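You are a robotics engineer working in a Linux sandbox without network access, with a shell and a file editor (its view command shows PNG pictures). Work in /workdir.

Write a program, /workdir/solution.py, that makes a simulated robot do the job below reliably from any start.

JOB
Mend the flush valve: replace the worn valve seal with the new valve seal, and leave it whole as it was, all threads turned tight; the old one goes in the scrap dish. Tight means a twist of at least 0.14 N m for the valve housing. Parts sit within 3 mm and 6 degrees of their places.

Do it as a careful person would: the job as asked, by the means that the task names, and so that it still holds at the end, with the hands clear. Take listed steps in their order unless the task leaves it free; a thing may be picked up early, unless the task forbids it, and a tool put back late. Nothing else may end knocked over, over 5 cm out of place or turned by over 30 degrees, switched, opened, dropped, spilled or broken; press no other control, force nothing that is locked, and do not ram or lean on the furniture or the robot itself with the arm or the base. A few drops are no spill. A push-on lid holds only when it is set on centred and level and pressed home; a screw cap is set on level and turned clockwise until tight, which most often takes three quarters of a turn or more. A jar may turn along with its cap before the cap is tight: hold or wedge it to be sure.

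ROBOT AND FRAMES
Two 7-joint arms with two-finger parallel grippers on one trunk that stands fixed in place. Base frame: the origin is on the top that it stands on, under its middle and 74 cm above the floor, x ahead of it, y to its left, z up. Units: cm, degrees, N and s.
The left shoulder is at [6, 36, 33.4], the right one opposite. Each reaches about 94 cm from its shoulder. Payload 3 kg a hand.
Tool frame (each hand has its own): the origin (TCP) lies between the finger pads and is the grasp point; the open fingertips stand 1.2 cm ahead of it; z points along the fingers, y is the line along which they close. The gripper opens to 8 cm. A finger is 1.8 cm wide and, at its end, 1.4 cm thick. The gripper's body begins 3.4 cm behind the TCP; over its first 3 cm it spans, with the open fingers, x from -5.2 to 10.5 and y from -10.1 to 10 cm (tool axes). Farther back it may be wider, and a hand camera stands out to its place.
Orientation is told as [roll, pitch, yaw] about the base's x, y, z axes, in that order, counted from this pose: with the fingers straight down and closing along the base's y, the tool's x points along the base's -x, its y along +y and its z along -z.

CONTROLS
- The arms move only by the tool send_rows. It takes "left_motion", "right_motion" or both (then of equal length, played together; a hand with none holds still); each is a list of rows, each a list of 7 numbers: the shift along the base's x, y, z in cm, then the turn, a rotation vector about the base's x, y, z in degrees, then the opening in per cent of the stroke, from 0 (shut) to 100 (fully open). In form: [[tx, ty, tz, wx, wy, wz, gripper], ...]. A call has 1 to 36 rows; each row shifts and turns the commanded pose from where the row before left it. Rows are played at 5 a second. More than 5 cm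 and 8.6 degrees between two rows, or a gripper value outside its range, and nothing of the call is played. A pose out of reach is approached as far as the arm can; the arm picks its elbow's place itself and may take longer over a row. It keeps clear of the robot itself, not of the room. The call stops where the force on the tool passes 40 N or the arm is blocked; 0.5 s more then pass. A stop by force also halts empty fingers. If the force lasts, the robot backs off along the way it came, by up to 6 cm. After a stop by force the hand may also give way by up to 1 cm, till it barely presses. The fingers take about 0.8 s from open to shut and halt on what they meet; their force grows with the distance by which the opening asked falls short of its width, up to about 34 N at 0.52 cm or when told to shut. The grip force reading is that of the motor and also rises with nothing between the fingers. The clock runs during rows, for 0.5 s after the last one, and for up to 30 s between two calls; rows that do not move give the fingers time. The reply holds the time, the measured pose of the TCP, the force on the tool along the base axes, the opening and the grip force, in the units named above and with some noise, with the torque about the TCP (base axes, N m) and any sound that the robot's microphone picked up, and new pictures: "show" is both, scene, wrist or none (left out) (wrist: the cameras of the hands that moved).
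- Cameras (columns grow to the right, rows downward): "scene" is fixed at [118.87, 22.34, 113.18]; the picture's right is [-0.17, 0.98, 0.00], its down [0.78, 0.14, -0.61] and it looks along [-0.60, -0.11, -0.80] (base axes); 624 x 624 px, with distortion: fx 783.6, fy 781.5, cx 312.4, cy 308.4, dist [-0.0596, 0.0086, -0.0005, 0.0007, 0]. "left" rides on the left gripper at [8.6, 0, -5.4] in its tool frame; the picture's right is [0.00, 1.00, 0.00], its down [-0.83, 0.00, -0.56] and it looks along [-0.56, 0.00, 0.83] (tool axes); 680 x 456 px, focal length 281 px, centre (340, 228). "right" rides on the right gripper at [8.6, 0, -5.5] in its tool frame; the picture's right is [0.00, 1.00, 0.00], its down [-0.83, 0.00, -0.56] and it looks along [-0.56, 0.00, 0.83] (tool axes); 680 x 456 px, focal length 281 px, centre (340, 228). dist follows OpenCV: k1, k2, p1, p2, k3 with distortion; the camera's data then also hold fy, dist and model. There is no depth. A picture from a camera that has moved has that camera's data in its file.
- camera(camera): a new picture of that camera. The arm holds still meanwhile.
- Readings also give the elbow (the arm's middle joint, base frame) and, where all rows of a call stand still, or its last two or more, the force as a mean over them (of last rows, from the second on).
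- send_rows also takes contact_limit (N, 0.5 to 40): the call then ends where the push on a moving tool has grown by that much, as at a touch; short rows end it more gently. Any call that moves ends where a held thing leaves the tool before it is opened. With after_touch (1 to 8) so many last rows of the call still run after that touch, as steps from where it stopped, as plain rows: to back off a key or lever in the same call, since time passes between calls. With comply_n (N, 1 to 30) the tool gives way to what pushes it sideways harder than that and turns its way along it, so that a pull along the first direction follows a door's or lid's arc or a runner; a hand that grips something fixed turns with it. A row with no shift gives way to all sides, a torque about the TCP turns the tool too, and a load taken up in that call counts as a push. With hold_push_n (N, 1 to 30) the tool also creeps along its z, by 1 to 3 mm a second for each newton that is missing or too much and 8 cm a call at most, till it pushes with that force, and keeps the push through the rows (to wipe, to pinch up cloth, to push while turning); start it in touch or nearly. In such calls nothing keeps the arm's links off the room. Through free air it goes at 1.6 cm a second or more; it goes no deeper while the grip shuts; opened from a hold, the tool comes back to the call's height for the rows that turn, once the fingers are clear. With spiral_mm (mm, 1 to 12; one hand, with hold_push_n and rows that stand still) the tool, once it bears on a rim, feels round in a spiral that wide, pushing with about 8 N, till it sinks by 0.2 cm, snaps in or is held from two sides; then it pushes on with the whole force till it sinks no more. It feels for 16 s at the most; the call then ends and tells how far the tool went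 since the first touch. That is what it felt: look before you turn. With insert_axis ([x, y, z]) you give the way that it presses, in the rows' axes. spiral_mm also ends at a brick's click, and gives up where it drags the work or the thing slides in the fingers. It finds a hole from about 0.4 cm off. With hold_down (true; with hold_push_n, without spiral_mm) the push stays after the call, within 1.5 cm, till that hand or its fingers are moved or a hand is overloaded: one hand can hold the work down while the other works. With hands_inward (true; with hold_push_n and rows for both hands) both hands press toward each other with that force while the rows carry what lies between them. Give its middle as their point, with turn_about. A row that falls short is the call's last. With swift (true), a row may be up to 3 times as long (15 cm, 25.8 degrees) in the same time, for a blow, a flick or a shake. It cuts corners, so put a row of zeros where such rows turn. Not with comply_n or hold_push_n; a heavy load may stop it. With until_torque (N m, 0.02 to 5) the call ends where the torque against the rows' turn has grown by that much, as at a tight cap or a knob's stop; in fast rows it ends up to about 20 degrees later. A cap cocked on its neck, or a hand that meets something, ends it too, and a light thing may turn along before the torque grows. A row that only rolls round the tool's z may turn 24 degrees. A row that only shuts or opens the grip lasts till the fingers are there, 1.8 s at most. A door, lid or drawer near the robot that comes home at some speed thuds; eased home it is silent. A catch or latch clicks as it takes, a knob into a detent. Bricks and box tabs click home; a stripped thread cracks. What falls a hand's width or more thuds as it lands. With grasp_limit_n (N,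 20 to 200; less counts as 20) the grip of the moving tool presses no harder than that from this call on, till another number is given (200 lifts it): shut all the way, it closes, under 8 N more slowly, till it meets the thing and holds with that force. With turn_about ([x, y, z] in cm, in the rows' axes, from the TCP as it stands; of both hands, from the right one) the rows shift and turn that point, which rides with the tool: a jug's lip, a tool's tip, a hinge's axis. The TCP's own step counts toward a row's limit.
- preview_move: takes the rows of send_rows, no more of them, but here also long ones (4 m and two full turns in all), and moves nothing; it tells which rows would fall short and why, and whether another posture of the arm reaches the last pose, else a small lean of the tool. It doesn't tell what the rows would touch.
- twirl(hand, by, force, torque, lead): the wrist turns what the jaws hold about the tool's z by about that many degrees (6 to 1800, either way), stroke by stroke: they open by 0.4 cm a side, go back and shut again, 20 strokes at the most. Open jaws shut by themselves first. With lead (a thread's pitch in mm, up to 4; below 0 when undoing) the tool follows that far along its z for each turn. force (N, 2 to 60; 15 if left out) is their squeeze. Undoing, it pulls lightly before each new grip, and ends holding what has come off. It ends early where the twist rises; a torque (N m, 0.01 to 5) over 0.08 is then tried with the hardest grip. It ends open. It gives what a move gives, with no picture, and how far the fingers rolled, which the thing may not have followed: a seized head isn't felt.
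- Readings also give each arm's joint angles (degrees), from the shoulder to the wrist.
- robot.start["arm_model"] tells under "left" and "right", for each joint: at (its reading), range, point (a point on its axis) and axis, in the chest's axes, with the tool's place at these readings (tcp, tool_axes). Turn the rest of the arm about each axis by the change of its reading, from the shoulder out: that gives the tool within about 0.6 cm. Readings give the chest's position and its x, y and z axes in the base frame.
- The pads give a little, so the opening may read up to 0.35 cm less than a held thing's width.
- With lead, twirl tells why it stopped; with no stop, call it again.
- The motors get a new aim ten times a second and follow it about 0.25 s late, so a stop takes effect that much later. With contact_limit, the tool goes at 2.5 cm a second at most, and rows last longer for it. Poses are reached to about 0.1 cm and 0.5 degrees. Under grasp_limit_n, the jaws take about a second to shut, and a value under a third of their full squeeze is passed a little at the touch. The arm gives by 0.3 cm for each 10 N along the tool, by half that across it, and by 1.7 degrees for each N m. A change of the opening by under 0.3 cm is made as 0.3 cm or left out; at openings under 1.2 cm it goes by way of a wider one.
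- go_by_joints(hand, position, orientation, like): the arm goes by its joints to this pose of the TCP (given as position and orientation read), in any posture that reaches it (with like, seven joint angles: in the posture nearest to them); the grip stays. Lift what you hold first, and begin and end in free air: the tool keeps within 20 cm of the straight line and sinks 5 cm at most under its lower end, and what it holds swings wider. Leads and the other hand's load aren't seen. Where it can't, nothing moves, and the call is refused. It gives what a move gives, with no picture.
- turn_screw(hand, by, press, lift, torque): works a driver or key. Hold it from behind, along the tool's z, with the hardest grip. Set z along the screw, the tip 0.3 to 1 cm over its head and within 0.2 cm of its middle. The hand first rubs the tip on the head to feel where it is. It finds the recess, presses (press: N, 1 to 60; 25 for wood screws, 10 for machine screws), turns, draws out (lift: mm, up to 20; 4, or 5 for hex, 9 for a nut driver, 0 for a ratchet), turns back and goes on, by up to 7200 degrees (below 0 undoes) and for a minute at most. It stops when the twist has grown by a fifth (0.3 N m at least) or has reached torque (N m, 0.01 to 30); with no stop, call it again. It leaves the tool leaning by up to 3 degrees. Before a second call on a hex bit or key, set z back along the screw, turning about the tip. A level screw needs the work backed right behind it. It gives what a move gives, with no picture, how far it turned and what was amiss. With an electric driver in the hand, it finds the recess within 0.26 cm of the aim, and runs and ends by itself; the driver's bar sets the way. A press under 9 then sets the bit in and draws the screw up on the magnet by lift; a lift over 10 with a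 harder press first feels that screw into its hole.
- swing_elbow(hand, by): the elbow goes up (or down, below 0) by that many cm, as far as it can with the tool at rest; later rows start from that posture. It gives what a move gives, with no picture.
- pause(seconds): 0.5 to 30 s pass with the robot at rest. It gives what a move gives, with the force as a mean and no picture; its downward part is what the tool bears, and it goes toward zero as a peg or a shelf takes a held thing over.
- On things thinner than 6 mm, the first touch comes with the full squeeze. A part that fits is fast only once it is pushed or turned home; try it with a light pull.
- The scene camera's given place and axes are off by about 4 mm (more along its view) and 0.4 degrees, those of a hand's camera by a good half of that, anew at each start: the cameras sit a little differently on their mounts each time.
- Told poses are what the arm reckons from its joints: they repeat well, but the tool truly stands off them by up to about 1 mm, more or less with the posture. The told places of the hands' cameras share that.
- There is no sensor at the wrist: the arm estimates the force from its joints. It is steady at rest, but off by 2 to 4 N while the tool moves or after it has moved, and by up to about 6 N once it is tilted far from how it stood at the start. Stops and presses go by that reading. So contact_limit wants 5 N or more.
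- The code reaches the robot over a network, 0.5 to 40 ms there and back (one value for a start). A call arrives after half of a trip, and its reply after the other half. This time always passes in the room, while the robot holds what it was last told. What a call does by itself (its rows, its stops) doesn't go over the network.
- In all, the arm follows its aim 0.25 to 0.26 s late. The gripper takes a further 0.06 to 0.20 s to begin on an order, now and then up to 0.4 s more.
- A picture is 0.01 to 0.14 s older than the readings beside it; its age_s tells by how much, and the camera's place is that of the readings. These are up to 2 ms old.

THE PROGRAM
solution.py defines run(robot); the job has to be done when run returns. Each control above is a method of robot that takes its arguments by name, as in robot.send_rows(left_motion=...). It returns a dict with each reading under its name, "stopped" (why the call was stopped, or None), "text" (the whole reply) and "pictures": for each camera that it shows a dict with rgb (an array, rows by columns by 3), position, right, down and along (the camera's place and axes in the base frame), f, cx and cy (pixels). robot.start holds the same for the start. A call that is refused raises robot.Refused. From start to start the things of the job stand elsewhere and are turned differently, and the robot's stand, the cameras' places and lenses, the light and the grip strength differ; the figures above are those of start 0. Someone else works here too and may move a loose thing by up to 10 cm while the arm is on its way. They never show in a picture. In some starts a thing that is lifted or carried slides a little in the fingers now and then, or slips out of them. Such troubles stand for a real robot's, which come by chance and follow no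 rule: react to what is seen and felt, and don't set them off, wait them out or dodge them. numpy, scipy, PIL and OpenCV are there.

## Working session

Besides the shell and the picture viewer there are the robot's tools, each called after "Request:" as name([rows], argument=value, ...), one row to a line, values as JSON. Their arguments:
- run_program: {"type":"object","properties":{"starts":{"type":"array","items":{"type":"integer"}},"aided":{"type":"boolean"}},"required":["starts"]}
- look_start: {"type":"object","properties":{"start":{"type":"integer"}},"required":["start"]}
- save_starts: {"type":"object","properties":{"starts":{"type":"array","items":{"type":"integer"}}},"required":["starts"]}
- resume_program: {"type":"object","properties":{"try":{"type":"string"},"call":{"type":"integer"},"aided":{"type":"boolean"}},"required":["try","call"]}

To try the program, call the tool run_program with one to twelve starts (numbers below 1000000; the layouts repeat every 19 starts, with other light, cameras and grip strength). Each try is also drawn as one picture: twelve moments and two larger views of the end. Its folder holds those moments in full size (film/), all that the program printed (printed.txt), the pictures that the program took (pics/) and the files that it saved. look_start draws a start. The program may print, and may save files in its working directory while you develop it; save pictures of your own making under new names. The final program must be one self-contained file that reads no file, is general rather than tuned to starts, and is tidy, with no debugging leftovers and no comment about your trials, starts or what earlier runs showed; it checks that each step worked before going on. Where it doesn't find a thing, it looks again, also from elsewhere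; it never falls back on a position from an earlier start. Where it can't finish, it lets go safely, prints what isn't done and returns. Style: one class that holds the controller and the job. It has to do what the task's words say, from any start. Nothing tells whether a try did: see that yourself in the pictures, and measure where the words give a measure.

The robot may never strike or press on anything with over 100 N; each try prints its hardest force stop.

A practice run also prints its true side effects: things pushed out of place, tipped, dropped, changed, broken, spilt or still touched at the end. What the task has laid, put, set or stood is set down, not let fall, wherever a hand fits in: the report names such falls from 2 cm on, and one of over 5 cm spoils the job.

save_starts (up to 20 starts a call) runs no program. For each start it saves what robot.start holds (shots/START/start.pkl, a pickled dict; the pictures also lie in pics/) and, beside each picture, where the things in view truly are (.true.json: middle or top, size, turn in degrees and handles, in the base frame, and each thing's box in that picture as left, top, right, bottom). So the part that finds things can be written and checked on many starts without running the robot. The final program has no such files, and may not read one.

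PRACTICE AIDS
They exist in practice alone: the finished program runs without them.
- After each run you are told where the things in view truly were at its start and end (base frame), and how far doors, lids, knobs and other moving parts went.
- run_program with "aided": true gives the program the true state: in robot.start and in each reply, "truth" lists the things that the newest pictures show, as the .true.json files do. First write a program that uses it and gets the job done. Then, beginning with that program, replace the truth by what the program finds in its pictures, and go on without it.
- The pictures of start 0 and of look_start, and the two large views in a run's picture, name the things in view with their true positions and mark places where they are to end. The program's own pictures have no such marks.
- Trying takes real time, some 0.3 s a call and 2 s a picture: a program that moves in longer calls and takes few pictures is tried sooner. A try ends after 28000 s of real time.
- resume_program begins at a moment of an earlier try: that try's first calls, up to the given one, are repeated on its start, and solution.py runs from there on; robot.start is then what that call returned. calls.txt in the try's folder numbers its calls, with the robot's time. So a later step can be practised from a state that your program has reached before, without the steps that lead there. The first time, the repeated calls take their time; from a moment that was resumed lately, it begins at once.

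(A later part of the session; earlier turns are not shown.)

```bash
cd /workdir && cat src/e_see.py src/f_plan.py
```

```text
    # ------------------------------------------------------------------ seeing

    def snap(self, hand):
        """A view from the hand's camera, with a mask of what its fingers hide."""
        reply = self.robot.camera(camera=hand)
        self.note(hand, reply)
        picture, tool = reply["pictures"][hand], self.pose(hand)
        told = make_pose(picture["position"], np.transpose([picture[k] for k in ("right", "down", "along")]))
        on_hand = np.linalg.inv(tool) @ told
        view = dict(hand=hand, tool=tool, on_hand=on_hand, camera=tool @ self.mounts[hand] @ on_hand,
                    f=picture["f"], centre=np.array([picture["cx"], picture["cy"]]),
                    rgb=picture["rgb"], tint=tints(picture["rgb"]),
                    hidden=np.zeros(picture["rgb"].shape[:2], np.uint8))
        for corners in finger_solids(self.width(hand)):
            cover(view["hidden"], view, placed(tool, corners))
        view["hidden"] = cv2.dilate(view["hidden"], np.ones((3, 3), np.uint8))
        return view

    def calibrate(self, hand, views):
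        """Find how the camera truly sits from its finger pads, which stay dark in every view."""
        grey = np.max([view["rgb"].mean(2) for view in views], 0)
        bench = dict(views[0], camera=views[0]["on_hand"], hidden=0 * views[0]["hidden"])
        pads, half = finger_solids(self.width(hand))[:2], self.width(hand) / 2 + 0.2
        dark = lookup(grey, project(bench, np.mean(pads, 1))).mean()
        bench["pad"] = np.clip((dark + 70 - grey) / 50, 0, 1)
        solids = [(None, box((-1, 1), (-half, half), (-0.6, 1.3)))] + [("pad", pad) for pad in pads]
        freedoms = np.vstack([np.eye(6)[:3], np.append(np.zeros(3), bench["camera"][:3, 2])])
        pose = fit([bench], solids, np.eye(4), freedoms, 0.4)
        if clearness([bench], solids, pose) > 0.5:
            self.mounts[hand] = np.linalg.inv(pose)
        for view in views:
            view["camera"] = view["tool"] @ self.mounts[hand] @ view["on_hand"]

    def chart(self, views):
        """Map the table: space is free wherever a camera has seen bare wood through it."""
        cells = np.moveaxis(np.indices(MAP_SHAPE), 0, -1) * MAP_CELL + MAP_CORNER
        clear = np.zeros(MAP_SHAPE, bool)
        for view in views:
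            wood = ndimage.distance_transform_edt(cv2.medianBlur(likeness(view, "wood"), 5) > 0.5)
            depth = (cells - view["camera"][:3, 3]) @ view["camera"][:3, 2]
            clear |= lookup(wood, project(view, cells)) * depth / view["f"] > 0.7
        patches, _ = ndimage.label(clear[..., 0])
        bare = clear[..., 0] & (np.bincount(patches.ravel())[patches] > 40)
        table = np.zeros(bare.shape, np.uint8)
        cv2.fillConvexPoly(table, cv2.convexHull(cv2.findNonZero(bare.astype(np.uint8))), 1)
        self.inland = ndimage.distance_transform_edt(np.pad(table, 1))[1:-1, 1:-1] * MAP_CELL
        standing = ~clear[..., 0] & (self.inland > MAP_CELL)
        known = [(*pose[:2, 3], 8.5) for pose in self.things.values()]
        for x, y, radius in known + [(x, y, radius + 2.5) for x, y, radius, _ in TRUNK_POSTS]:
            standing &= np.hypot(cells[..., 0, 0] - x, cells[..., 0, 1] - y) > radius
        solid = ~clear & ndimage.binary_opening(standing)[..., None] & (cells[..., 2] < TALLEST)
        solid = ndimage.binary_propagation(solid & (cells[..., 2] == 0), np.ones((3, 3, 3)), solid)
        solid = np.logical_or.accumulate(solid[..., ::-1], 2)[..., ::-1]
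        self.free_space = ndimage.distance_transform_edt(~solid) * MAP_CELL

    def solids(self, name):
        """The model of a thing; that of the valve has the parts that now show on it."""
        if name != "valve":
            return SOLIDS[name]
        shown = [part for part in SEATS if part in self.stack
                 and ("housing" not in self.stack or part in ("button", "housing", "base"))]
        return [(None if part == "worn seal" else colour, corners + UP * self.stack[part])
                for part in shown for colour, corners in SOLIDS[part]]

    def spot(self, views, name, around, radius):
        """Note where the views show a thing near a place; tells whether they do."""
        solids = self.solids(name)
        guess = make_pose(at_height(around, 0), self.things.get(name, np.eye(4))[:3, :3])
        pose, score = search(views, solids, guess, radius)
        others = [other[:2, 3] for key, other in self.things.items() if key not in (name, "tray")]
        taken = "seal" not in name and any(np.linalg.norm(pose[:2, 3] - other) < 3 for other in others)
        if score < 0.45 or taken:
            return False
        if "seal" in name:
            ring = pose[:3, 3] + 3.6 * heading(AZIMUTHS)
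            if max(lookup(likeness(view, "wood"), project(view, ring)).mean() for view in views) < 0.4:
                pose = fit(views, solids, shifted(pose, UP * TRAY_FLOOR), ON_TABLE[:2])
        if name in self.things:  # the outline does not tell how a round thing is turned
            change = wrapped(yaw_of(pose) - yaw_of(self.things[name]), 180) * (name == "valve")
            pose = make_pose(pose[:3, 3], turned(self.things[name], change)[:3, :3])
        self.things[name] = pose
        return True

    def without_load(self, view):
        """The view with what the hand carries masked out."""
        load, hidden = self.loads[view["hand"]], view["hidden"].copy()
        for _, corners in self.solids(load["name"]) if load else ():
            cover(hidden, view, placed(view["tool"] @ load["grip"], corners * 1.1))
        return dict(view, hidden=hidden)

    def look(self, hand, name):
        """Look at a thing, if need be from elsewhere; tells how far it is from where it was."""
        before = self.things[name]
        view = self.snap(hand)
        if self.loads[hand]:
            self.check_load(view)
        views = [self.without_load(view)]
        if not (self.spot(views, name, before[:3, 3], 2) or self.spot(views, name, before[:3, 3], 14)):
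            self.hunt(hand, name, before[:3, 3])
            return np.inf
        return np.linalg.norm((self.things[name] - before)[:2, 3])

    def confirm(self, hand, name):
        if self.look(hand, name) > 1.2:
            raise RuntimeError(f"the {name} has moved")

    def hunt(self, hand, name, around):
        """Look for a thing from high up, from more and more places."""
        self.withdraw(hand)
        views = []
        for offset in ((0, 0), (15, 0), (0, 15), (0, -15), (-12, 0)):
            poses = [hand_pose(at_height(around[:2] + offset, z), AZIMUTHS, 34) for z in (34, 44)]
            try:
                self.go_to(hand, np.concatenate(poses))
            except RuntimeError:
                continue
            views.append(self.without_load(self.snap(hand)))
            if self.spot(views, name, around, 15 + 8 * len(views)):
                return
        raise RuntimeError(f"the {name} is nowhere to be seen")

    def held_solids(self, hand):
        name = self.loads[hand]["name"]
        if name == "button":
            return [("plain", body((1.69, 1.9)))]
        squash = min(self.width(hand) / 4.25, 1) if name == "seal" else 1
        return [(colour, corners * (1, squash, 1)) for colour, corners in self.solids(name)]

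    def learn_load(self, view):
        """See how a thing sits in the fingers while it still stands level at a known height."""
        load = self.loads[view["hand"]]
        solids, pose = self.held_solids(view["hand"]), view["tool"] @ load["grip"]
        start = turned(pose, stance(view["tool"])[0] - yaw_of(pose))
        level = fit([view], solids, start, IN_HAND[:2], 0.6)
        load["grip"] = np.linalg.inv(view["tool"]) @ make_pose(level[:3, 3], pose[:3, :3])
        load["seen"] = np.linalg.inv(view["tool"]) @ fit([view], solids, level, IN_HAND[:3], 0.2)

    def check_load(self, view):
        """Follow how far a carried thing has slid in the fingers, or tipped if it clearly has."""
        load = self.loads[view["hand"]]
        if "seen" in load:
            solids, before = self.held_solids(view["hand"]), view["tool"] @ load["seen"]
            pose = fit([view], solids, before, IN_HAND, 0.8)
            if np.linalg.norm(turn_between(before, pose)) < 5:
                pose = fit([view], solids, make_pose(pose[:3, 3], before[:3, :3]), IN_HAND[:3], 0.3)
            seen = np.linalg.inv(view["tool"]) @ pose
            load["grip"], load["seen"] = seen @ np.linalg.inv(load["seen"]) @ load["grip"], seen

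    def valve_follows(self, hand, rise):
        """Raise the hand a little with what it grips; tells whether the valve's base comes along."""
        self.nudge(hand, rise)
        view, base = self.without_load(self.snap(hand)), self.things["valve"]
        scores = [clearness([view], SOLIDS["base"], fit([view], SOLIDS["base"], pose, ON_TABLE, 0.3))
                  for pose in (base, shifted(base, UP * rise))]
        return scores[1] > scores[0]

    # ------------------------------------------------------------------ choosing how and where

    def place(self, name):
        return self.things[name][:3, 3]

    def either_hand(self, paths, hands=HANDS, **conditions):
        """Options for these paths while the other hand waits, the easiest first."""
        options = [option for hand in hands
                   for option in self.options(hand, paths, self.resting[OTHER[hand]], **conditions)]
        return sorted(options, key=self.effort)

    def grip_options(self, name, pose, lean=0.0, hands=HANDS):
        """Ways to grip a thing that stands in this pose, numbered by their turn about it."""
        kind = "base" if name == "valve" and "housing" not in self.stack else name
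        lift = 18 - pose[2, 3] if pose[2, 3] > 2 else 12
        paths = [down_to(grip_pose(kind, pose[:3, 3], yaw_of(pose) + turn, lean), lift) for turn in AZIMUTHS]
        return self.either_hand(paths, hands, skip=(name, "valve") if pose[2, 3] > 2 else (name, "tray", "dish" * (name == "worn seal")))

    def carry_option(self, name, target, leans=(0,), keep_yaw=False):
        """The way to grip a loose thing so that the same hand can stand it at the target."""
        starts = []
        for lean in leans:
            ends = {(end["hand"], end["number"] * keep_yaw): end["merit"]
                    for end in self.grip_options(name, target, lean)[::-1]}
            starts += [(self.effort(start) - ends[key] + lean / 25, start)
                       for start in self.grip_options(name, self.things[name], lean)
                       if (key := (start["hand"], start["number"] * keep_yaw)) in ends]
        return min(starts, key=lambda item: item[0])[1] if starts else None

    def goal_of(self, part):
        """Where a part is to end."""
        if part == "worn seal":
            return shifted(self.things["dish"], UP * TRAY_FLOOR)
        return shifted(self.things["valve"], UP * SEATS[part])

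    def onward_option(self, part):
        return self.carry_option(part, self.goal_of(part), (0, 20, 40) if part == "worn seal" else (0,))

    def twist_options(self, place):
        """Ways to come down on the housing and turn it by a stroke, anticlockwise."""
        grips = grip_pose("valve", at_height(place, 0), AZIMUTHS)
        paths = [np.concatenate([down_to(grip, 16), line(grip, turned(grip, STROKE), turn_step=24)])
                 for grip in grips]
        return self.either_hand(paths, skip=("valve",))

    def partner_paths(self, part, place, azimuth):
        """How the pulling hand may come down on a part, given the azimuth of the holding hand."""
        turns, lean = ((-40, -20, 0, 20, 40), 0) if part == "button" else ((160, 180, 200), 45)
        return [down_to(grip_pose(part, at_height(place, SEATS[part]), azimuth + turn, lean), 21 - SEATS[part])
                for turn in turns]

    def pairing(self, part, place):
        """The best options for one hand to hold the valve at a place while the other pulls a part."""
        close = dict(skip=("valve",), close_work=True)
        paths = [polyline(*holder_poses(place, azimuth, 7), holder_poses(place, azimuth, 12.9)[2])
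                 for azimuth in AZIMUTHS]
        pairs = []
        for hand in HANDS:
            for hold in self.options(hand, paths, **close):
                partner = self.partner_paths(part, place, AZIMUTHS[hold["number"]])
                for pull in self.options(OTHER[hand], partner, self.balls(hand, hold["trace"][::2]), **close):
                    pairs.append((dict(hold, other=self.balls(pull["hand"], pull["trace"])), pull))
        return max(pairs, key=lambda pair: pair[0]["merit"] + pair[1]["merit"], default=None)

    def elbow_room(self, place):
        """The least margin of the work that is still to be done on a valve at this place."""
        pairs = [self.pairing(part, place) for part in ("button", "worn seal") if part in self.stack]
        twists = self.twist_options(place)
        if None in pairs or not twists:
            return -1.0
        return min([max(twist["margin"] for twist in twists)] + [o["margin"] for pair in pairs for o in pair])

    def free_spots(self, name, near, wanted, hands=HANDS):
        """Bare places for a thing within reach of these hands, the roomiest and nearest first."""
        cells = np.argwhere(self.inland > 8)
        spots = np.pad(cells * MAP_CELL, ((0, 0), (0, 1))) + MAP_CORNER
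        room = self.room(spots, skip=(name,))
        for hand in hands:
            room[abs(np.linalg.norm((spots - self.arms[hand]["points"][0])[:, :2], axis=1) - 53) > 28] = 0
        merits = np.minimum(room, wanted) - 0.15 * np.linalg.norm(spots - at_height(near, 0), axis=1)
        chosen = []
        for i in np.argsort(-merits):
            if room[i] > THING_POSTS[name][0][0] + 3 and all(np.linalg.norm(spots[i] - s) > 4 for s in chosen):
                chosen.append(spots[i])
        return make_pose(np.reshape(chosen, (-1, 3)), np.eye(3))
```

```bash
cd /workdir && cat src/g_hand.py src/h_job.py src/i_run.py src/z_run.py
```

```text
    # ------------------------------------------------------------------ handling

    def hover(self, name, plan):
        """Bring a hand over a thing by a plan, which is made anew while the thing is found moved."""
        for _ in range(8):
            option = plan()
            if option is None:
                break
            self.rest(OTHER[option["hand"]])
            if self.gets_to(option) and self.look(option["hand"], name) < 1.2:
                return option
        raise RuntimeError(f"no hand gets to work at the {name}")

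    def expect(self, hand, kind):
        """See by the opening that the fingers are shut on a thing of this kind."""
        if kind == "button" and self.width(hand) < 1:
            self.lose(hand, kind)
        if abs(self.width(hand) - GRIPS[kind][1]) > (0.65 if "seal" in kind else 0.4):
            raise RuntimeError(f"the {hand} hand has missed the {kind}")

    def close_on(self, hand, kind):
        self.jaws(hand, 0)
        self.expect(hand, kind)

    def grasp(self, option, name, kind, seat=0.0):
        """Come down from above on a thing, or on a part that sits that high on it, and grip it."""
        hand, (azimuth, lean) = option["hand"], stance(option["path"][0])
        grip_height, width, height = GRIPS[kind]
        self.jaws(hand, width + 2.2)
        over = max(self.place(name)[2] + seat + height, ROD_TIP * (name == "valve")) + 3
        self.move(hand, lifted_to(grip_pose(kind, self.place(name), azimuth, lean), over), 2)
        self.confirm(hand, name)
        goal = grip_pose(kind, self.place(name) + UP * seat, azimuth, lean)
        self.move(hand, lifted_to(goal, over - 1), 1)
        self.creep(hand, shifted(goal, UP * 0.6))
        self.feel(hand, goal, 7, 0.2)
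        self.close_on(hand, kind)

    def take(self, hand, name, pose):
        """Note that the hand has a thing, which stands in this pose, between its fingers."""
        self.loads[hand] = dict(name=name, grip=np.linalg.inv(self.pose(hand)) @ pose, width=self.width(hand))
        if name not in ("valve", "worn seal"):
            self.learn_load(self.snap(hand))

    def pick(self, name, plan):
        """Lift a loose thing; tells with which hand."""
        option = self.hover(name, plan)
        hand = option["hand"]
        self.grasp(option, name, "base" if name == "valve" and "housing" not in self.stack else name)
        self.take(hand, name, self.things[name])
        del self.things[name]
        self.move(hand, shifted(self.aim[hand], UP * 12), 2)
        return hand

    def carrying(self, name):
        return next((hand for hand in HANDS if self.loads[hand] and self.loads[hand]["name"] == name), None)

    def put_options(self, hand, target, turns=AZIMUTHS, lift=12, skip=()):
        """Ways for the hand to bring what it carries down to the target, turned by any of these."""
        to_tool = np.linalg.inv(self.loads[hand]["grip"])
        paths = [down_to(turned(target, turn) @ to_tool, lift) for turn in turns]
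        return self.either_hand(paths, (hand,), skip=skip)

    def tool_over(self, hand, foot):
        """The hand's pose that has its load upright on this place, turned as it is now."""
        grip = self.loads[hand]["grip"]
        return make_pose(foot, spin(UP, yaw_of(self.aim[hand] @ grip))) @ np.linalg.inv(grip)

    def let_go(self, hand):
        self.bear(hand, 0)
        self.jaws(hand, max(self.width(hand), GRIPS[self.loads[hand]["name"]][1]) + 1.6)
        self.loads[hand] = None
        self.aim[hand] = self.pose(hand)

    def set_down(self, hand, foot):
        """Stand what the hand carries on the place below it, and see that it stands."""
        load = self.loads[hand]
        self.check_load(self.snap(hand))
        goal = self.tool_over(hand, foot)
        self.move(hand, shifted(goal, UP * 3), 2)
        self.creep(hand, shifted(goal, UP * 1.0))
        if not self.feel(hand, shifted(goal, -UP), 5):
            raise RuntimeError(f"nothing bears the {load['name']}")
        self.things[load["name"]] = make_pose(foot, spin(UP, yaw_of(self.pose(hand) @ load["grip"])))
        self.let_go(hand)
        self.move(hand, shifted(self.aim[hand], UP * 12), 2)
        self.look(hand, load["name"])

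    def park(self, hand):
        """Stand what the hand carries where it is least in the way of what is still to do."""
        name, valve = self.loads[hand]["name"], self.place("valve")
        needed = min(self.elbow_room(valve), 2) - 0.5
        spots = [(self.effort(options[0]) + rank / 20, target, options)
                 for rank, target in enumerate(self.free_spots(name, valve, 13, (hand,))[:70])
                 if (options := self.put_options(hand, target, AZIMUTHS[::2]))]
        rated = []
        for _, target, options in sorted(spots, key=lambda spot: spot[0]):
            self.things[name] = target
            spare = self.elbow_room(valve)
            if not self.onward_option(name) or "seal" in self.things and not self.seal_option():
                spare -= 20
            del self.things[name]
            rated.append((spare, target, options))
            if spare >= needed:
                break
        if not rated:
            raise RuntimeError(f"there is no place for the {name}")
        _, target, options = max(rated, key=lambda spot: spot[0])
        self.travel(options)
        self.set_down(hand, target[:3, 3])

    def seal_option(self):
        """A way to lift the new seal, with the hand leaning no more than it must."""
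        options = [(self.effort(option) + abs(lean) / 10, option) for lean in (0, 20, 35, 48, -20)
                   for option in self.grip_options("seal", self.things["seal"], lean)[:1]]
        return min(options, key=lambda item: item[0])[1] if options else None

    def withdraw(self, hand):
        """Take a hand up and out from between the things, letting go of all but its load."""
        self.aim[hand] = self.pose(hand)
        azimuth, lean = stance(self.aim[hand])
        away = self.things.get("valve", np.eye(4))[:3, 3] - self.aim[hand][:3, 3]
        if not self.loads[hand] and self.opening[hand] == 0:
            self.bear(hand, 0)
            self.jaws(hand, 8 if lean < 70 and np.hypot(*away[:2]) < 3 else self.width(hand) + 1.6)
        if lean > 70 and self.aim[hand][2, 3] < 16:
            back = max(12 - away @ heading(azimuth), 0)
            self.move(hand, shifted(self.aim[hand], -heading(azimuth) * back), 1.5)
        foot = self.aim[hand] @ (self.loads[hand]["grip"] if self.loads[hand] else np.eye(4))
        if foot[2, 3] < 17:
            self.move(hand, shifted(self.aim[hand], UP * (19 - foot[2, 3])), 1.5)

    # ------------------------------------------------------------------ the steps of the job

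    def survey(self):
        """Look over the table with both hands, find the things and map the rest."""
        for hand in HANDS:
            self.move(hand, lifted_to(self.aim[hand], 44))
        self.rest("left")
        views = []
        for shift in ((0, 0, 0), (8, 10, 4), (-6, 16, 0)):
            for hand in ("right", "left"):
                own = []
                for lookout in LOOKOUTS:
                    self.go_to(hand, hand_pose(on_side(hand, np.add(lookout, shift)), AZIMUTHS, 34))
                    own.append(self.snap(hand))
                self.rest(hand)
                self.calibrate(hand, own)
                views += own
            missing = [name for name in ("valve", "seal", "dish") if not self.spot(views, name, (35, 0), 55)]
            if not missing:
                self.things["tray"], self.home = self.things["seal"], self.things["valve"]
                return self.chart(views)
        raise RuntimeError(f"the {missing[0]} is nowhere to be seen")

    def shift_valve(self, target, keep_yaw):
        if not self.carrying("valve"):
            self.pick("valve", lambda: self.carry_option("valve", target, LEANS, keep_yaw))
        hand = self.carrying("valve")
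        options = self.put_options(hand, target, (0,) if keep_yaw else AZIMUTHS)
        self.travel(options + self.put_options(hand, target, (-8, 8, -16, 16)))
        self.set_down(hand, target[:3, 3])

    def make_room(self):
        """Move the valve if both hands cannot work on it where it stands."""
        if "valve" in self.things and self.elbow_room(self.place("valve")) >= 0.5:
            return
        sites = []
        for target in self.free_spots("valve", (42, 0), 16)[:40]:
            margin = self.elbow_room(target[:3, 3])
            if margin > 0 and (self.carrying("valve") or self.carry_option("valve", target, LEANS)):
                sites.append((margin, target))
                if margin > 2.5:
                    break
        if not sites:
            raise RuntimeError("there is no room to work on the valve")
        self.shift_valve(max(sites, key=lambda site: site[0])[1], False)

    def meet(self, part):
        """Bring the hand that is to hold the valve near it while a part is pulled off.

        Tells that hand, its azimuth, and the balls of its arm along the way that it is to go.
        """
        def plan():
            self.make_room()
            return first(self.pairing(part, self.place("valve")) or ())

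        hold = self.hover("valve", plan)
        holder = hold["hand"]
        trace, _ = self.follow(holder, self.joints(holder)[None], hold["path"][None])
        return holder, AZIMUTHS[hold["number"]], self.balls(holder, trace[0])

    def join(self, hand, part, azimuth, other):
        """Bring the pulling hand over a part, clear of the holding arm; tells its option."""
        paths = self.partner_paths(part, self.place("valve"), azimuth)
        return self.travel(self.options(hand, paths, other, skip=("valve",), close_work=True))

    def hold_valve(self, hand, azimuth, kind, height):
        """From behind the valve, grip its housing or its rod with a level hand."""
        self.jaws(hand, GRIPS[kind][1] + 2)
        self.move(hand, holder_poses(self.place("valve"), azimuth, height)[1], 2)
        if kind == "housing":
            self.confirm(hand, "valve")
        goal = holder_poses(self.place("valve"), azimuth, height)[2]
        self.move(hand, shifted(goal, -4.5 * heading(azimuth)), 2)
        self.creep(hand, goal)
        self.close_on(hand, kind)

    def leave_rod(self, hand, azimuth):
        self.jaws(hand, 1.6)
        self.move(hand, holder_poses(self.place("valve"), azimuth, self.aim[hand][2, 3])[1], 1.5)

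    def pull_button(self):
        """One hand holds the housing down while the other pulls the button off."""
        if "button" in self.stack:
            holder, azimuth, _ = self.meet("button")
            self.hold_valve(holder, azimuth, "housing", 7)
            hand = OTHER[holder]
            pull = self.join(hand, "button", azimuth, self.standing(holder))
            self.grasp(pull, "valve", "button", SEATS["button"])
            seated = shifted(self.things["valve"], UP * SEATS["button"])
            grip = np.linalg.inv(self.pose(hand)) @ seated
            self.nudge(hand, 4.5, 0.15)
            self.expect(hand, "button")
            self.aim[hand] = self.pose(hand)
            self.take(hand, "button", self.aim[hand] @ grip)
            del self.stack["button"]
            self.withdraw(hand)
            self.withdraw(holder)
        self.put_aside("button")

    def put_aside(self, part):
        hand = self.carrying(part)
        if hand:
            self.rest(OTHER[hand])
            self.park(hand)

    def stroke(self, hand, degrees, push, rate):
        """Turn the gripped housing while pressing the valve on the table, and follow the thread.

        Tells how far the base has turned along, which it does once the twist beats its friction.
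        """
        start, before = self.aim[hand], self.things["valve"]
        self.bear(hand, push)
        goal = turned(self.aim[hand], degrees)
        stopped = self.send(hand, line(self.aim[hand], goal, turn_step=rate), until_torque=0.7)
        if stopped and "torque" not in stopped:
            raise RuntimeError(f"the {hand} hand was stopped in a turn: {stopped}")
        went = turn_between(start, self.aim[hand])[2]
        self.bear(hand, 0)
        self.jaws(hand, 8)
        centred = self.look(hand, "valve") < 0.5  # then the fingers will draw it back to their axis
        along = wrapped(yaw_of(self.things["valve"]) - yaw_of(before) - went / 2, 180) + went / 2
        axis = before if centred else self.things["valve"]
        self.things["valve"] = make_pose(axis[:3, 3], turned(before, along)[:3, :3])
        self.screwed = max(self.screwed + along - went, -360)
        self.stack["housing"] = SEATS["housing"] + 0.6 * np.clip(1 - self.screwed / THREAD, 0, 1)
        return along

    def regrip(self, hand, azimuth):
        """Turn the open hand round the housing to this azimuth, and grip again."""
        self.aim[hand] = self.pose(hand)
        goal = grip_pose("housing", self.place("valve") + UP * self.stack["housing"], azimuth)
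        self.glide(hand, line(self.aim[hand], goal, turn_step=20))
        self.move(hand, goal)
        self.close_on(hand, "housing")

    def unscrew_housing(self):
        """Turn the housing off, pressing the valve on the table so that it does not turn along."""
        if "housing" in self.stack:
            option = self.hover("valve", lambda: first(self.twist_options(self.place("valve"))))
            hand, azimuth = option["hand"], stance(option["path"][0])[0]
            self.grasp(option, "valve", "housing", self.stack["housing"])
            for count in range(16):
                if self.screwed > THREAD - 20:
                    self.stroke(hand, 40, 33 if count else 24, 5)
                else:
                    self.stroke(hand, STROKE, 8, 16)
                self.regrip(hand, azimuth)
                if self.screwed < -30:
                    self.take(hand, "housing", shifted(self.things["valve"], UP * self.stack["housing"]))
                    if not self.valve_follows(hand, 1.5):
                        break
                    self.loads[hand] = None
                    self.nudge(hand, -1.5)
                    self.screwed = 100
            else:
                raise RuntimeError("the housing does not come off")
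            del self.stack["housing"]
            self.move(hand, shifted(self.aim[hand], UP * 14), 1)
        self.put_aside("housing")

    def lift_plunger(self):
        """Draw the plunger, with the float on it, off the rod."""
        if "plunger" in self.stack:
            def seated():
                return shifted(self.things["valve"], UP * SEATS["plunger"])

            option = self.hover("valve", lambda: first(self.grip_options("plunger", seated())))
            hand = option["hand"]
            self.grasp(option, "valve", "plunger", SEATS["plunger"])
            self.take(hand, "plunger", seated())
            del self.stack["plunger"]
            self.move(hand, shifted(self.aim[hand], UP * 13), 1)
        self.put_aside("plunger")

    def press_seal(self, option, height, force):
        """Press a seal down the rod with the fingertips, which sets it level; tells where it got."""
        hand, (azimuth, lean) = option["hand"], stance(option["path"][0])
        over_foot = GRIPS["seal"][2] + np.dot((FINGERTIPS, 0.95), heading(lean)[:2])
        pose = grip_pose("seal", self.place("valve"), azimuth, lean)
        self.jaws(hand, 1.5)
        for z in (ROD_TIP + 1.6, ROD_TIP + 0.4):
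            self.move(hand, lifted_to(pose, z + over_foot), 2)
        self.feel(hand, lifted_to(pose, height + over_foot), force, 0.2)
        self.bear(hand, 0)
        reached = self.pose(hand)[2, 3] - over_foot
        self.withdraw(hand)
        return reached

    def draw_seal(self, hand, height):
        """Draw the gripped worn seal up the rod to this height."""
        before = self.pose(hand)[2, 3] - self.stack["worn seal"]
        rise, self.stack["worn seal"] = height - self.stack["worn seal"], height
        self.nudge(hand, rise, 0.2)
        self.bear(hand, 0)
        self.stack["worn seal"] = self.pose(hand)[2, 3] - before
        self.expect(hand, "worn seal")

    def pull_worn_seal(self):
        """Draw the worn seal up the rod, which the other hand holds first above and then below it."""
        if "worn seal" not in self.stack:
            return
        holder, azimuth, swept = self.meet("worn seal")
        hand, seat = OTHER[holder], SEATS["worn seal"]
        pull = self.join(hand, "worn seal", azimuth, swept)
        self.confirm(hand, "valve")
        if self.stack["worn seal"] != seat and self.press_seal(pull, seat - 1.2, 22) < seat - 0.7:
            self.lose(hand, "worn seal")
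        self.stack["worn seal"] = seat
        self.grasp(pull, "valve", "worn seal", seat)
        self.hold_valve(holder, azimuth, "base", ROD_TIP - 0.9)
        self.draw_seal(hand, seat + 1.8)
        self.jaws(hand, self.width(hand) + 0.8)
        self.nudge(hand, -0.6)  # clear of the seat, the pads can take more of it
        self.close_on(hand, "worn seal")
        grip = np.linalg.inv(self.pose(hand)) @ shifted(self.things["valve"], UP * self.stack["worn seal"])
        self.draw_seal(hand, 9.3)
        self.leave_rod(holder, azimuth)
        self.hold_valve(holder, azimuth, "base", 7)
        self.draw_seal(hand, ROD_TIP + 2.5)
        self.aim[hand] = self.pose(hand)
        self.take(hand, "worn seal", self.aim[hand] @ grip)
        del self.stack["worn seal"]
        self.withdraw(hand)
        self.withdraw(holder)

    def scrap_worn_seal(self):
        """Lay the worn seal in the dish, by way of the table if that hand cannot get there."""
        def plan():
            return first(self.put_options(hand, self.goal_of("worn seal"), skip=("dish",)))

        hand = self.carrying("worn seal")
        if hand:
            self.rest(OTHER[hand])
            if not plan():
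                self.park(hand)
        hand = self.carrying("worn seal") or self.pick("worn seal", lambda: self.onward_option("worn seal"))
        self.hover("dish", plan)
        azimuth, lean = stance(self.aim[hand])
        self.set_down(hand, self.goal_of("worn seal")[:3, 3] - heading(azimuth) * lean / 45)
        if np.linalg.norm((self.place("worn seal") - self.place("dish"))[:2]) > 3.5:
            raise RuntimeError("the worn seal is not in the dish")

    def bring(self, part, turn=None):
        """Carry a part to just over the tip of the rod, if need be at a given turn; tells the hand."""
        def seated():
            return turned(self.goal_of(part), turn or 0)

        def pick_plan():
            return self.carry_option(part, seated(), keep_yaw=turn is not None) or self.carry_option(part, seated())

        def put_plan():
            ways = [self.put_options(hand, seated(), turns, 18 - SEATS[part], ("valve",))
                    for turns in ((AZIMUTHS,) if turn is None else ((0,), AZIMUTHS))]
            return first(itertools.chain(*ways))

        if part == "seal" and not self.carrying(part) and pick_plan() is None:
            self.park(self.pick(part, self.seal_option))
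        hand = self.carrying(part) or self.pick(part, pick_plan)
        self.hover("valve", put_plan)
        for height in (1.6, 0.9, 0.4):
            self.move(hand, self.tool_over(hand, self.place("valve") + UP * (ROD_TIP + height)), 0.5)
        return hand

    def foot_height(self, hand):
        return (self.pose(hand) @ self.loads[hand]["grip"])[2, 3]

    def sink(self, hand, height, limit, step=0.15):
        """Lower the load's foot to this height, unless it takes too much; tells where it got."""
        drop = self.foot_height(hand) - height
        self.feel(hand, shifted(self.aim[hand], -UP * drop), limit, step)
        self.nudge(hand, 0)
        return self.foot_height(hand)

    def thread_on(self, hand, height, force):
        """Get the load over the tip of the rod down to this height, feeling round if it catches."""
        if self.sink(hand, height - force / 2 / STIFFNESS, force) < height + 0.4:
            return
        self.bear(hand, 2)
        self.send(hand, self.aim[hand][None].repeat(3, 0), hold_push_n=force, spiral_mm=5)
        self.aim[hand] = self.pose(hand)
        if self.foot_height(hand) > height + 0.4 and self.sink(hand, height - 0.5, force) > height + 0.4:
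            raise RuntimeError(f"the {self.loads[hand]['name']} does not go on the rod")

    def leave_on(self, hand, height):
        self.stack[self.loads[hand]["name"]] = height
        self.let_go(hand)
        self.withdraw(hand)
        self.look(hand, "valve")

    def fit_seal(self):
        """Start the new seal on the rod, and press it some way down."""
        if "seal" not in self.stack:
            hand = self.bring("seal")
            self.thread_on(hand, 12.7, 22)
            self.bear(hand, 0)
            self.leave_on(hand, self.foot_height(hand))
        option = self.hover("valve", lambda: first(self.grip_options("valve", self.things["valve"])))
        self.stack["seal"] = self.press_seal(option, 9, 30)
        if self.stack["seal"] > 10.8:
            raise RuntimeError("the seal does not slide down the rod")

    def fit_plunger(self):
        if "plunger" not in self.stack:
            hand = self.bring("plunger")
            self.thread_on(hand, 12.9, 7)
            self.sink(hand, SEATS["plunger"] - 0.2, 24, 0.25)
            self.bear(hand, 26)
            self.bear(hand, 3)
            self.check_load(self.snap(hand))
            self.stack["seal"] = self.foot_height(hand) - GRIPS["seal"][2]
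            if self.stack["seal"] > SEATS["seal"] + 0.35:
                raise RuntimeError("the seal has not gone home")
            self.stack["seal"] = SEATS["seal"]
            self.leave_on(hand, SEATS["plunger"])

    def set_housing_on(self):
        if "housing" not in self.stack:
            hand = self.bring("housing")
            self.sink(hand, 5.0, 9, 0.45)
            if self.sink(hand, 1.8, 8) > 3.3:
                raise RuntimeError("the housing does not go down on its thread")
            self.screwed = 0
            self.leave_on(hand, SEATS["housing"] + 0.6)

    def tighten_housing(self):
        """Turn the housing on till the base turns along, which under this push takes some 0.35 N m."""
        option = self.hover("valve", lambda: first(self.twist_options(self.place("valve"))))
        hand, azimuth = option["hand"], stance(option["path"][-1])[0]
        self.grasp(option, "valve", "housing", self.stack["housing"])
        self.jaws(hand, 8)
        for _ in range(20):
            self.regrip(hand, azimuth)
            degrees = np.clip(THREAD - 10 - self.screwed, 30, STROKE)
            if self.stroke(hand, -degrees, 22, degrees / 8) < -6 and self.screwed > THREAD - 150:
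                self.stack["housing"] = SEATS["housing"]
                return self.withdraw(hand)
        raise RuntimeError("the housing does not get tight")

    def fit_button(self):
        """Press the button on until it snaps, or holds when it is pulled."""
        hand = self.bring("button", 0)
        self.thread_on(hand, SEATS["button"] + 0.5, 9)
        self.heard = ""
        self.sink(hand, SEATS["button"] - 2, 30, 0.1)
        self.bear(hand, 0)
        if "snap" not in self.heard:
            if not self.valve_follows(hand, 1.2):
                raise RuntimeError("the button does not hold")
            self.nudge(hand, -1.2)
        self.leave_on(hand, SEATS["button"])

    def return_valve(self):
        """Stand the valve back as it stood, if the work has moved or turned it."""
        if "valve" in self.things:
            off = np.linalg.inv(self.home) @ self.things["valve"]
            if np.linalg.norm(off[:2, 3]) < 3 and abs(yaw_of(off)) < 18:
                return
        self.shift_valve(self.home, True)

    def clear_hands(self):
        for hand in HANDS:
            self.withdraw(hand)
        for hand in HANDS:
            self.rest(hand)

    def steps(self):
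        return [("look over the table", self.survey),
                ("pull the button off", self.pull_button),
                ("unscrew the housing", self.unscrew_housing),
                ("lift the plunger off", self.lift_plunger),
                ("pull the worn seal off", self.pull_worn_seal),
                ("lay the worn seal in the scrap dish", self.scrap_worn_seal),
                ("put the new seal on", self.fit_seal),
                ("push the seal home with the plunger", self.fit_plunger),
                ("set the housing on", self.set_housing_on),
                ("turn the housing tight", self.tighten_housing),
                ("press the button on", self.fit_button),
                ("stand the valve back in its place", self.return_valve),
                ("take the hands clear", self.clear_hands)]

    # ------------------------------------------------------------------ running the job

    def attempt(self, action, *arguments):
        """Do something; tells whether it worked, and prints why if it did not."""
        try:
            action(*arguments)
        except (RuntimeError, self.robot.Refused) as setback:
            print(f"Setback: {setback}")
            return False
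        return True

    def recover(self):
        """Take the hands clear, and look for whatever they have lost."""
        for hand in sorted(HANDS, key=lambda hand: stance(self.pose(hand))[1] < 70):
            self.withdraw(hand)
        while self.lost:
            hand, name = self.lost[0]
            self.rest(OTHER[hand])
            self.hunt(hand, name, self.place(name))
            del self.lost[0]

    def carry_out(self, step):
        for _ in range(5):
            if self.attempt(step):
                return True
            if not any(self.attempt(self.recover) for _ in range(3)):
                break
        return False

    def work(self):
        steps = self.steps()
        for done, (_, step) in enumerate(steps):
            if not self.carry_out(step):
                for hand in HANDS:
                    self.attempt(self.put_aside, self.loads[hand] and self.loads[hand]["name"])
                self.attempt(self.clear_hands)
                print("Not done: " + "; ".join(title for title, _ in steps[done:]) + ".")
                return
        print("The flush valve is mended.")


def run(robot):
    ValveJob(robot).work()
```

```bash
cd /workdir && ls runs | tail -12; cat tmp/out.sh; cat dev/d1.py; cat tmp/sim.py; cat tmp/sims.sh; nproc
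```

```text
031_start0
031_start1
031_start14
031_start2
031_start4
031_start7
032_start1
032_start14
032_start15
032_start2
032_start5
032_start7
#!/bin/bash
# out.sh run_dir_name [from step] [all]
d=/workdir/runs/$1; f=$d/log.txt
awk -v s="STEP ${2:-0} " 'index($0,s)==1{p=1} p' $f | grep -v "^  File\|^    [a-z~^ ]\|^Traceback" | { if [ -n "$3" ]; then cat; else grep -v "^   \.[0-9]"; fi; } | sed 's/stopped in row \([0-9]*\).*got/STOP\1/; s/, /,/g; s/  */ /g' | cut -c1-${W:-200}; tail -1 $d/calls.txt

import pickle, time, glob, traceback
np.set_printoptions(precision=2,suppress=True,linewidth=200)
_log=open('log.txt','w'); _print=print
def print(*a): _print(*a,file=_log,flush=True)
TRUE={"valve":"valve base","seal":"new valve seal","worn seal":"worn valve seal","plunger":"valve plunger","housing":"valve housing","button":"flush button","dish":"scrap dish"}
class Proxy:
    def __init__(s,robot): s.r=robot; s.start=robot.start; s.Refused=robot.Refused; s.n=0; s.truth={}; s.upd(robot.start)
    def upd(s,r):
        for t in (r.get('truth') or []):
            if t['name'] not in s.truth or 'foot_top_z' in t: s.truth[t['name']]=t
    def __getattr__(s,k):
        def f(**a):
            try: r=getattr(s.r,k)(**a)
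            except s.Refused as e: print('  REFUSED',k,str(e)[:200]); raise
            s.n+=1; s.upd(r)
            if k!='camera':
                h='left' if 'left_motion' in a or a.get('hand')=='left' else 'right'
                ex=' '.join(l for l in r['text'].split('\n') if not l.startswith(("left_","right_","chest","clock","left joints","right joints","stops so","head pan")))
                o={x:(np.round(y).astype(int).tolist() if x=='like' else y) for x,y in a.items() if not x.endswith(('motion','position','orientation','hand'))}
                print(f"   .{s.n} {r['clock']:.0f}s {h[0]} {len(a.get(h+'_motion',[]))} {o or ''} p{r[h+'_position']} o{r[h+'_orientation']} f{r[h+'_force']} tz{r[h+'_ft_torque'][2]} w{r[h+'_gripper_width']} {ex[:260]}")
            return r
        return f
class Dev(ValveJob):
    def tr(s,name):
        t=s.robot.truth.get(TRUE.get(name))
        if not t or 'foot_top_z' not in t: return None
        return np.array([*t['centre'][:2],t['foot_top_z'][0]]),t['yaw'],t['tilt']
    def snap(s,hand):
        v=super().snap(hand)
        pickle.dump(dict({k:x for k,x in v.items() if k!='tint'},truth=dict(s.robot.truth),things=dict(s.things),stack=dict(s.stack),loads=pickle.loads(pickle.dumps(s.loads)),width=s.width(hand)),open(f'v{s.robot.n:03d}.pkl','wb'))
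        return v
    def spot(s,views,name,around,radius):
        ok=super().spot(views,name,around,radius)
        t=s.tr(name)
        if ok: print(f'  spot#{s.robot.n}',name,radius,s.place(name),round(yaw_of(s.things[name]),1),*(('err',s.place(name)-t[0],'yaw',t[1],'tilt',t[2]) if t else ()))
        else: print(f'  spot#{s.robot.n}',name,radius,'NOT FOUND',t)
        return ok
    def showload(s,view,tag):
        l=s.loads[view['hand']]; p=view['tool']@l['grip']; t=s.tr(l['name'])
        print(f'  {tag}#{s.robot.n}',l['name'],p[:3,3],'up',p[:2,2],*(('err',p[:3,3]-t[0],'yaw',round(yaw_of(p)),t[1],'tilt',t[2]) if t else ()))
    def learn_load(s,view): super().learn_load(view); s.showload(view,'learn')
    def check_load(s,view): super().check_load(view); s.showload(view,'check')
    def stroke(s,h,d,p,r):
        a=super().stroke(h,d,p,r); print('  stroke',d,p,'along',round(a,1),'screwed',round(s.screwed),'housing',s.tr('housing')); return a
    def change_posture(s,o):
        print('  POSTURE',o['hand'],s.joints(o['hand']),'->',np.round(o['trace'][0])); super().change_posture(o); print("  ->",s.joints(o["hand"]))
    def key(s,r): return (r['clock'],*r['left_joint angles'],*r['right_joint angles'])
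    def save(s,k):
        pickle.dump((s.key(s.reading),k,s.robot.n,s.robot.truth,{a:b for a,b in s.__dict__.items() if a not in('robot','reading')}),open(f'state_{k}.pkl','wb'))
        pickle.dump(dict(s.__dict__,robot=None,reading={a:b for a,b in s.reading.items() if a!='pictures'}),open(f'full_{k}.pkl','wb'))
    def recover(s):
        pickle.dump(dict(s.__dict__,robot=None,reading={a:b for a,b in s.reading.items() if a!='pictures'}),open(f'full_r{s.robot.n}.pkl','wb')); super().recover()
def run(robot):
    p=Proxy(robot); first=0
    if robot.start['clock']>0:
        j=Dev.__new__(Dev); j.robot=p; j.reading=dict(robot.start); best=None
        for f in sorted(glob.glob('/workdir/runs/*/state_*.pkl'))[::-1][:150]:
            d=pickle.load(open(f,'rb')); e=np.abs(np.subtract(d[0],j.key(robot.start)))[1:].max()+.1*abs(d[0][0]-robot.start['clock'])
            if best is None or e<best[0]: best=(e,f,d)
        print('resume',best[:2]); _,first,p.n,p.truth,state=best[2]; j.lost=[]; j.shunned=[]; j.dice=np.random.default_rng(0); j.__dict__.update(state)
    else: j=Dev(p)
    if 'main' in globals(): return main(j)
    for k,(title,step) in enumerate(j.steps()):
        if k<first: continue
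        j.save(k); print('STEP',k,title,'call',p.n,'t',j.reading['clock'])
        try: ok=j.carry_out(step)
        except Exception:
            print(traceback.format_exc()); _print(traceback.format_exc()[-300:]); ok=False
        if not ok: _print('FAILED',title); print('FAILED',title); break
    for c in ('scene','left','right'): p.camera(camera=c)
    print('END',*[(n,*j.tr(n)) for n in TRUE if j.tr(n)])
# offline planning simulator: kinematics only
exec(open('tmp/p5.py').read().split("if __name__")[0])
import traceback
class Refused(Exception): pass
class Fake:
    Refused=Refused
    def __init__(s,j): s.j=j; s.start=j.robot.start
    def go_by_joints(s,hand,position,orientation,like):
        s.j.setq(hand,np.array(like)); s.j.nj+=1; return dict(stopped=None,text='')
class Sim(ValveJob):
    nj=0; rows=0; worst=9
    def setq(s,h,q): s.reading[h+'_joint angles']=q
    def pose(s,h): return s.tool_at(h,s.joints(h))
    def width(s,h): return 5.0
    def send(s,h,poses,**o):
        tr,miss=s.follow(h,s.joints(h)[None],np.asarray(poses)[None]); s.setq(h,tr[0,-1]); s.aim[h]=poses[-1]; s.rows+=len(poses)
        if miss.max()>1: print('   miss',h,round(miss.max(),1))
        lim=s.arms[h]['limits']
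        if (tr<lim[:,0]).any() or (tr>lim[:,1]).any(): print('   LIMIT',h,np.round(tr[0,-1]))
    def feel(s,h,pose,limit,step=.15): s.send(h,line(s.aim[h],pose,1)); return True
    def look(s,h,n): return 0
    def snap(s,h): return None
    def learn_load(s,v): pass
    def check_load(s,v): pass
    def bear(s,h,f): pass
    def expect(s,h,k): pass
    def valve_follows(s,h,r): return 'button' in (s.loads[h] or {}).get('name','')
    def stroke(s,h,d,p,r):
        s.send(h,line(s.aim[h],turned(s.aim[h],d),turn_step=r)); s.screwed-=d
        if s.screwed>THREAD+5: s.things['valve']=turned(s.things['valve'],-15); return -15
        return 0
    def sink(s,h,z,l,step=0):
        z=max(z,SEATS[s.loads[h]['name']]); return super().sink(h,z,l)
    def change_posture(s,o):
        q=s.joints(o['hand']).copy(); super().change_posture(o); print('   posture',o['hand'],np.round(q).astype(int),np.round(o['trace'][0]).astype(int),'FAILED' if (q==s.joints(o['hand'])).all() else '')
    def set_down(s,h,foot): print('   down',s.loads[h]['name'],h,foot[:2].round(),'lean',round(stance(s.aim[h])[1])); super().set_down(h,foot)
def sim(i,shift=None):
    j=make(i); j.__class__=Sim; j.robot=Fake(j)
    if shift is not None: j.things['valve']=shifted(j.things['valve'],shift)
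    j.home=j.things['valve']
    for h in HANDS: j.aim[h]=j.pose(h); j.resting[h]=j.standing(h)
    t=time.time(); print('START',i,j.place('valve')[:2].round(1),round(j.elbow_room(j.place('valve')),1))
    for title,step in j.steps()[1:]:
        if not j.carry_out(step): print('FAILED',title); break
    print('  done',round(time.time()-t),'s rows',j.rows,'joint moves',j.nj,flush=True); return j
if __name__=='__main__':
    for i in map(int,sys.argv[1:] or range(19)): sim(i)
#!/bin/bash
cd /workdir; export OMP_NUM_THREADS=1 OPENBLAS_NUM_THREADS=1
(python3 tmp/sim.py ${1:-0 1 2 3 4 5 6 7 8} > tmp/s1.txt 2>&1 &  python3 tmp/sim.py ${2:-9 10 11 12 13 14 15 16 17 18} > tmp/s2.txt 2>&1; wait); cat tmp/s1.txt tmp/s2.txt | grep -v "posture.*\] $" | uniq | cut -c1-160 | awk '/^   down/{printf "%s;", $0; next} {print}' | sed 's/  */ /g; s/ lean 0//g; s/down //g'
2
```

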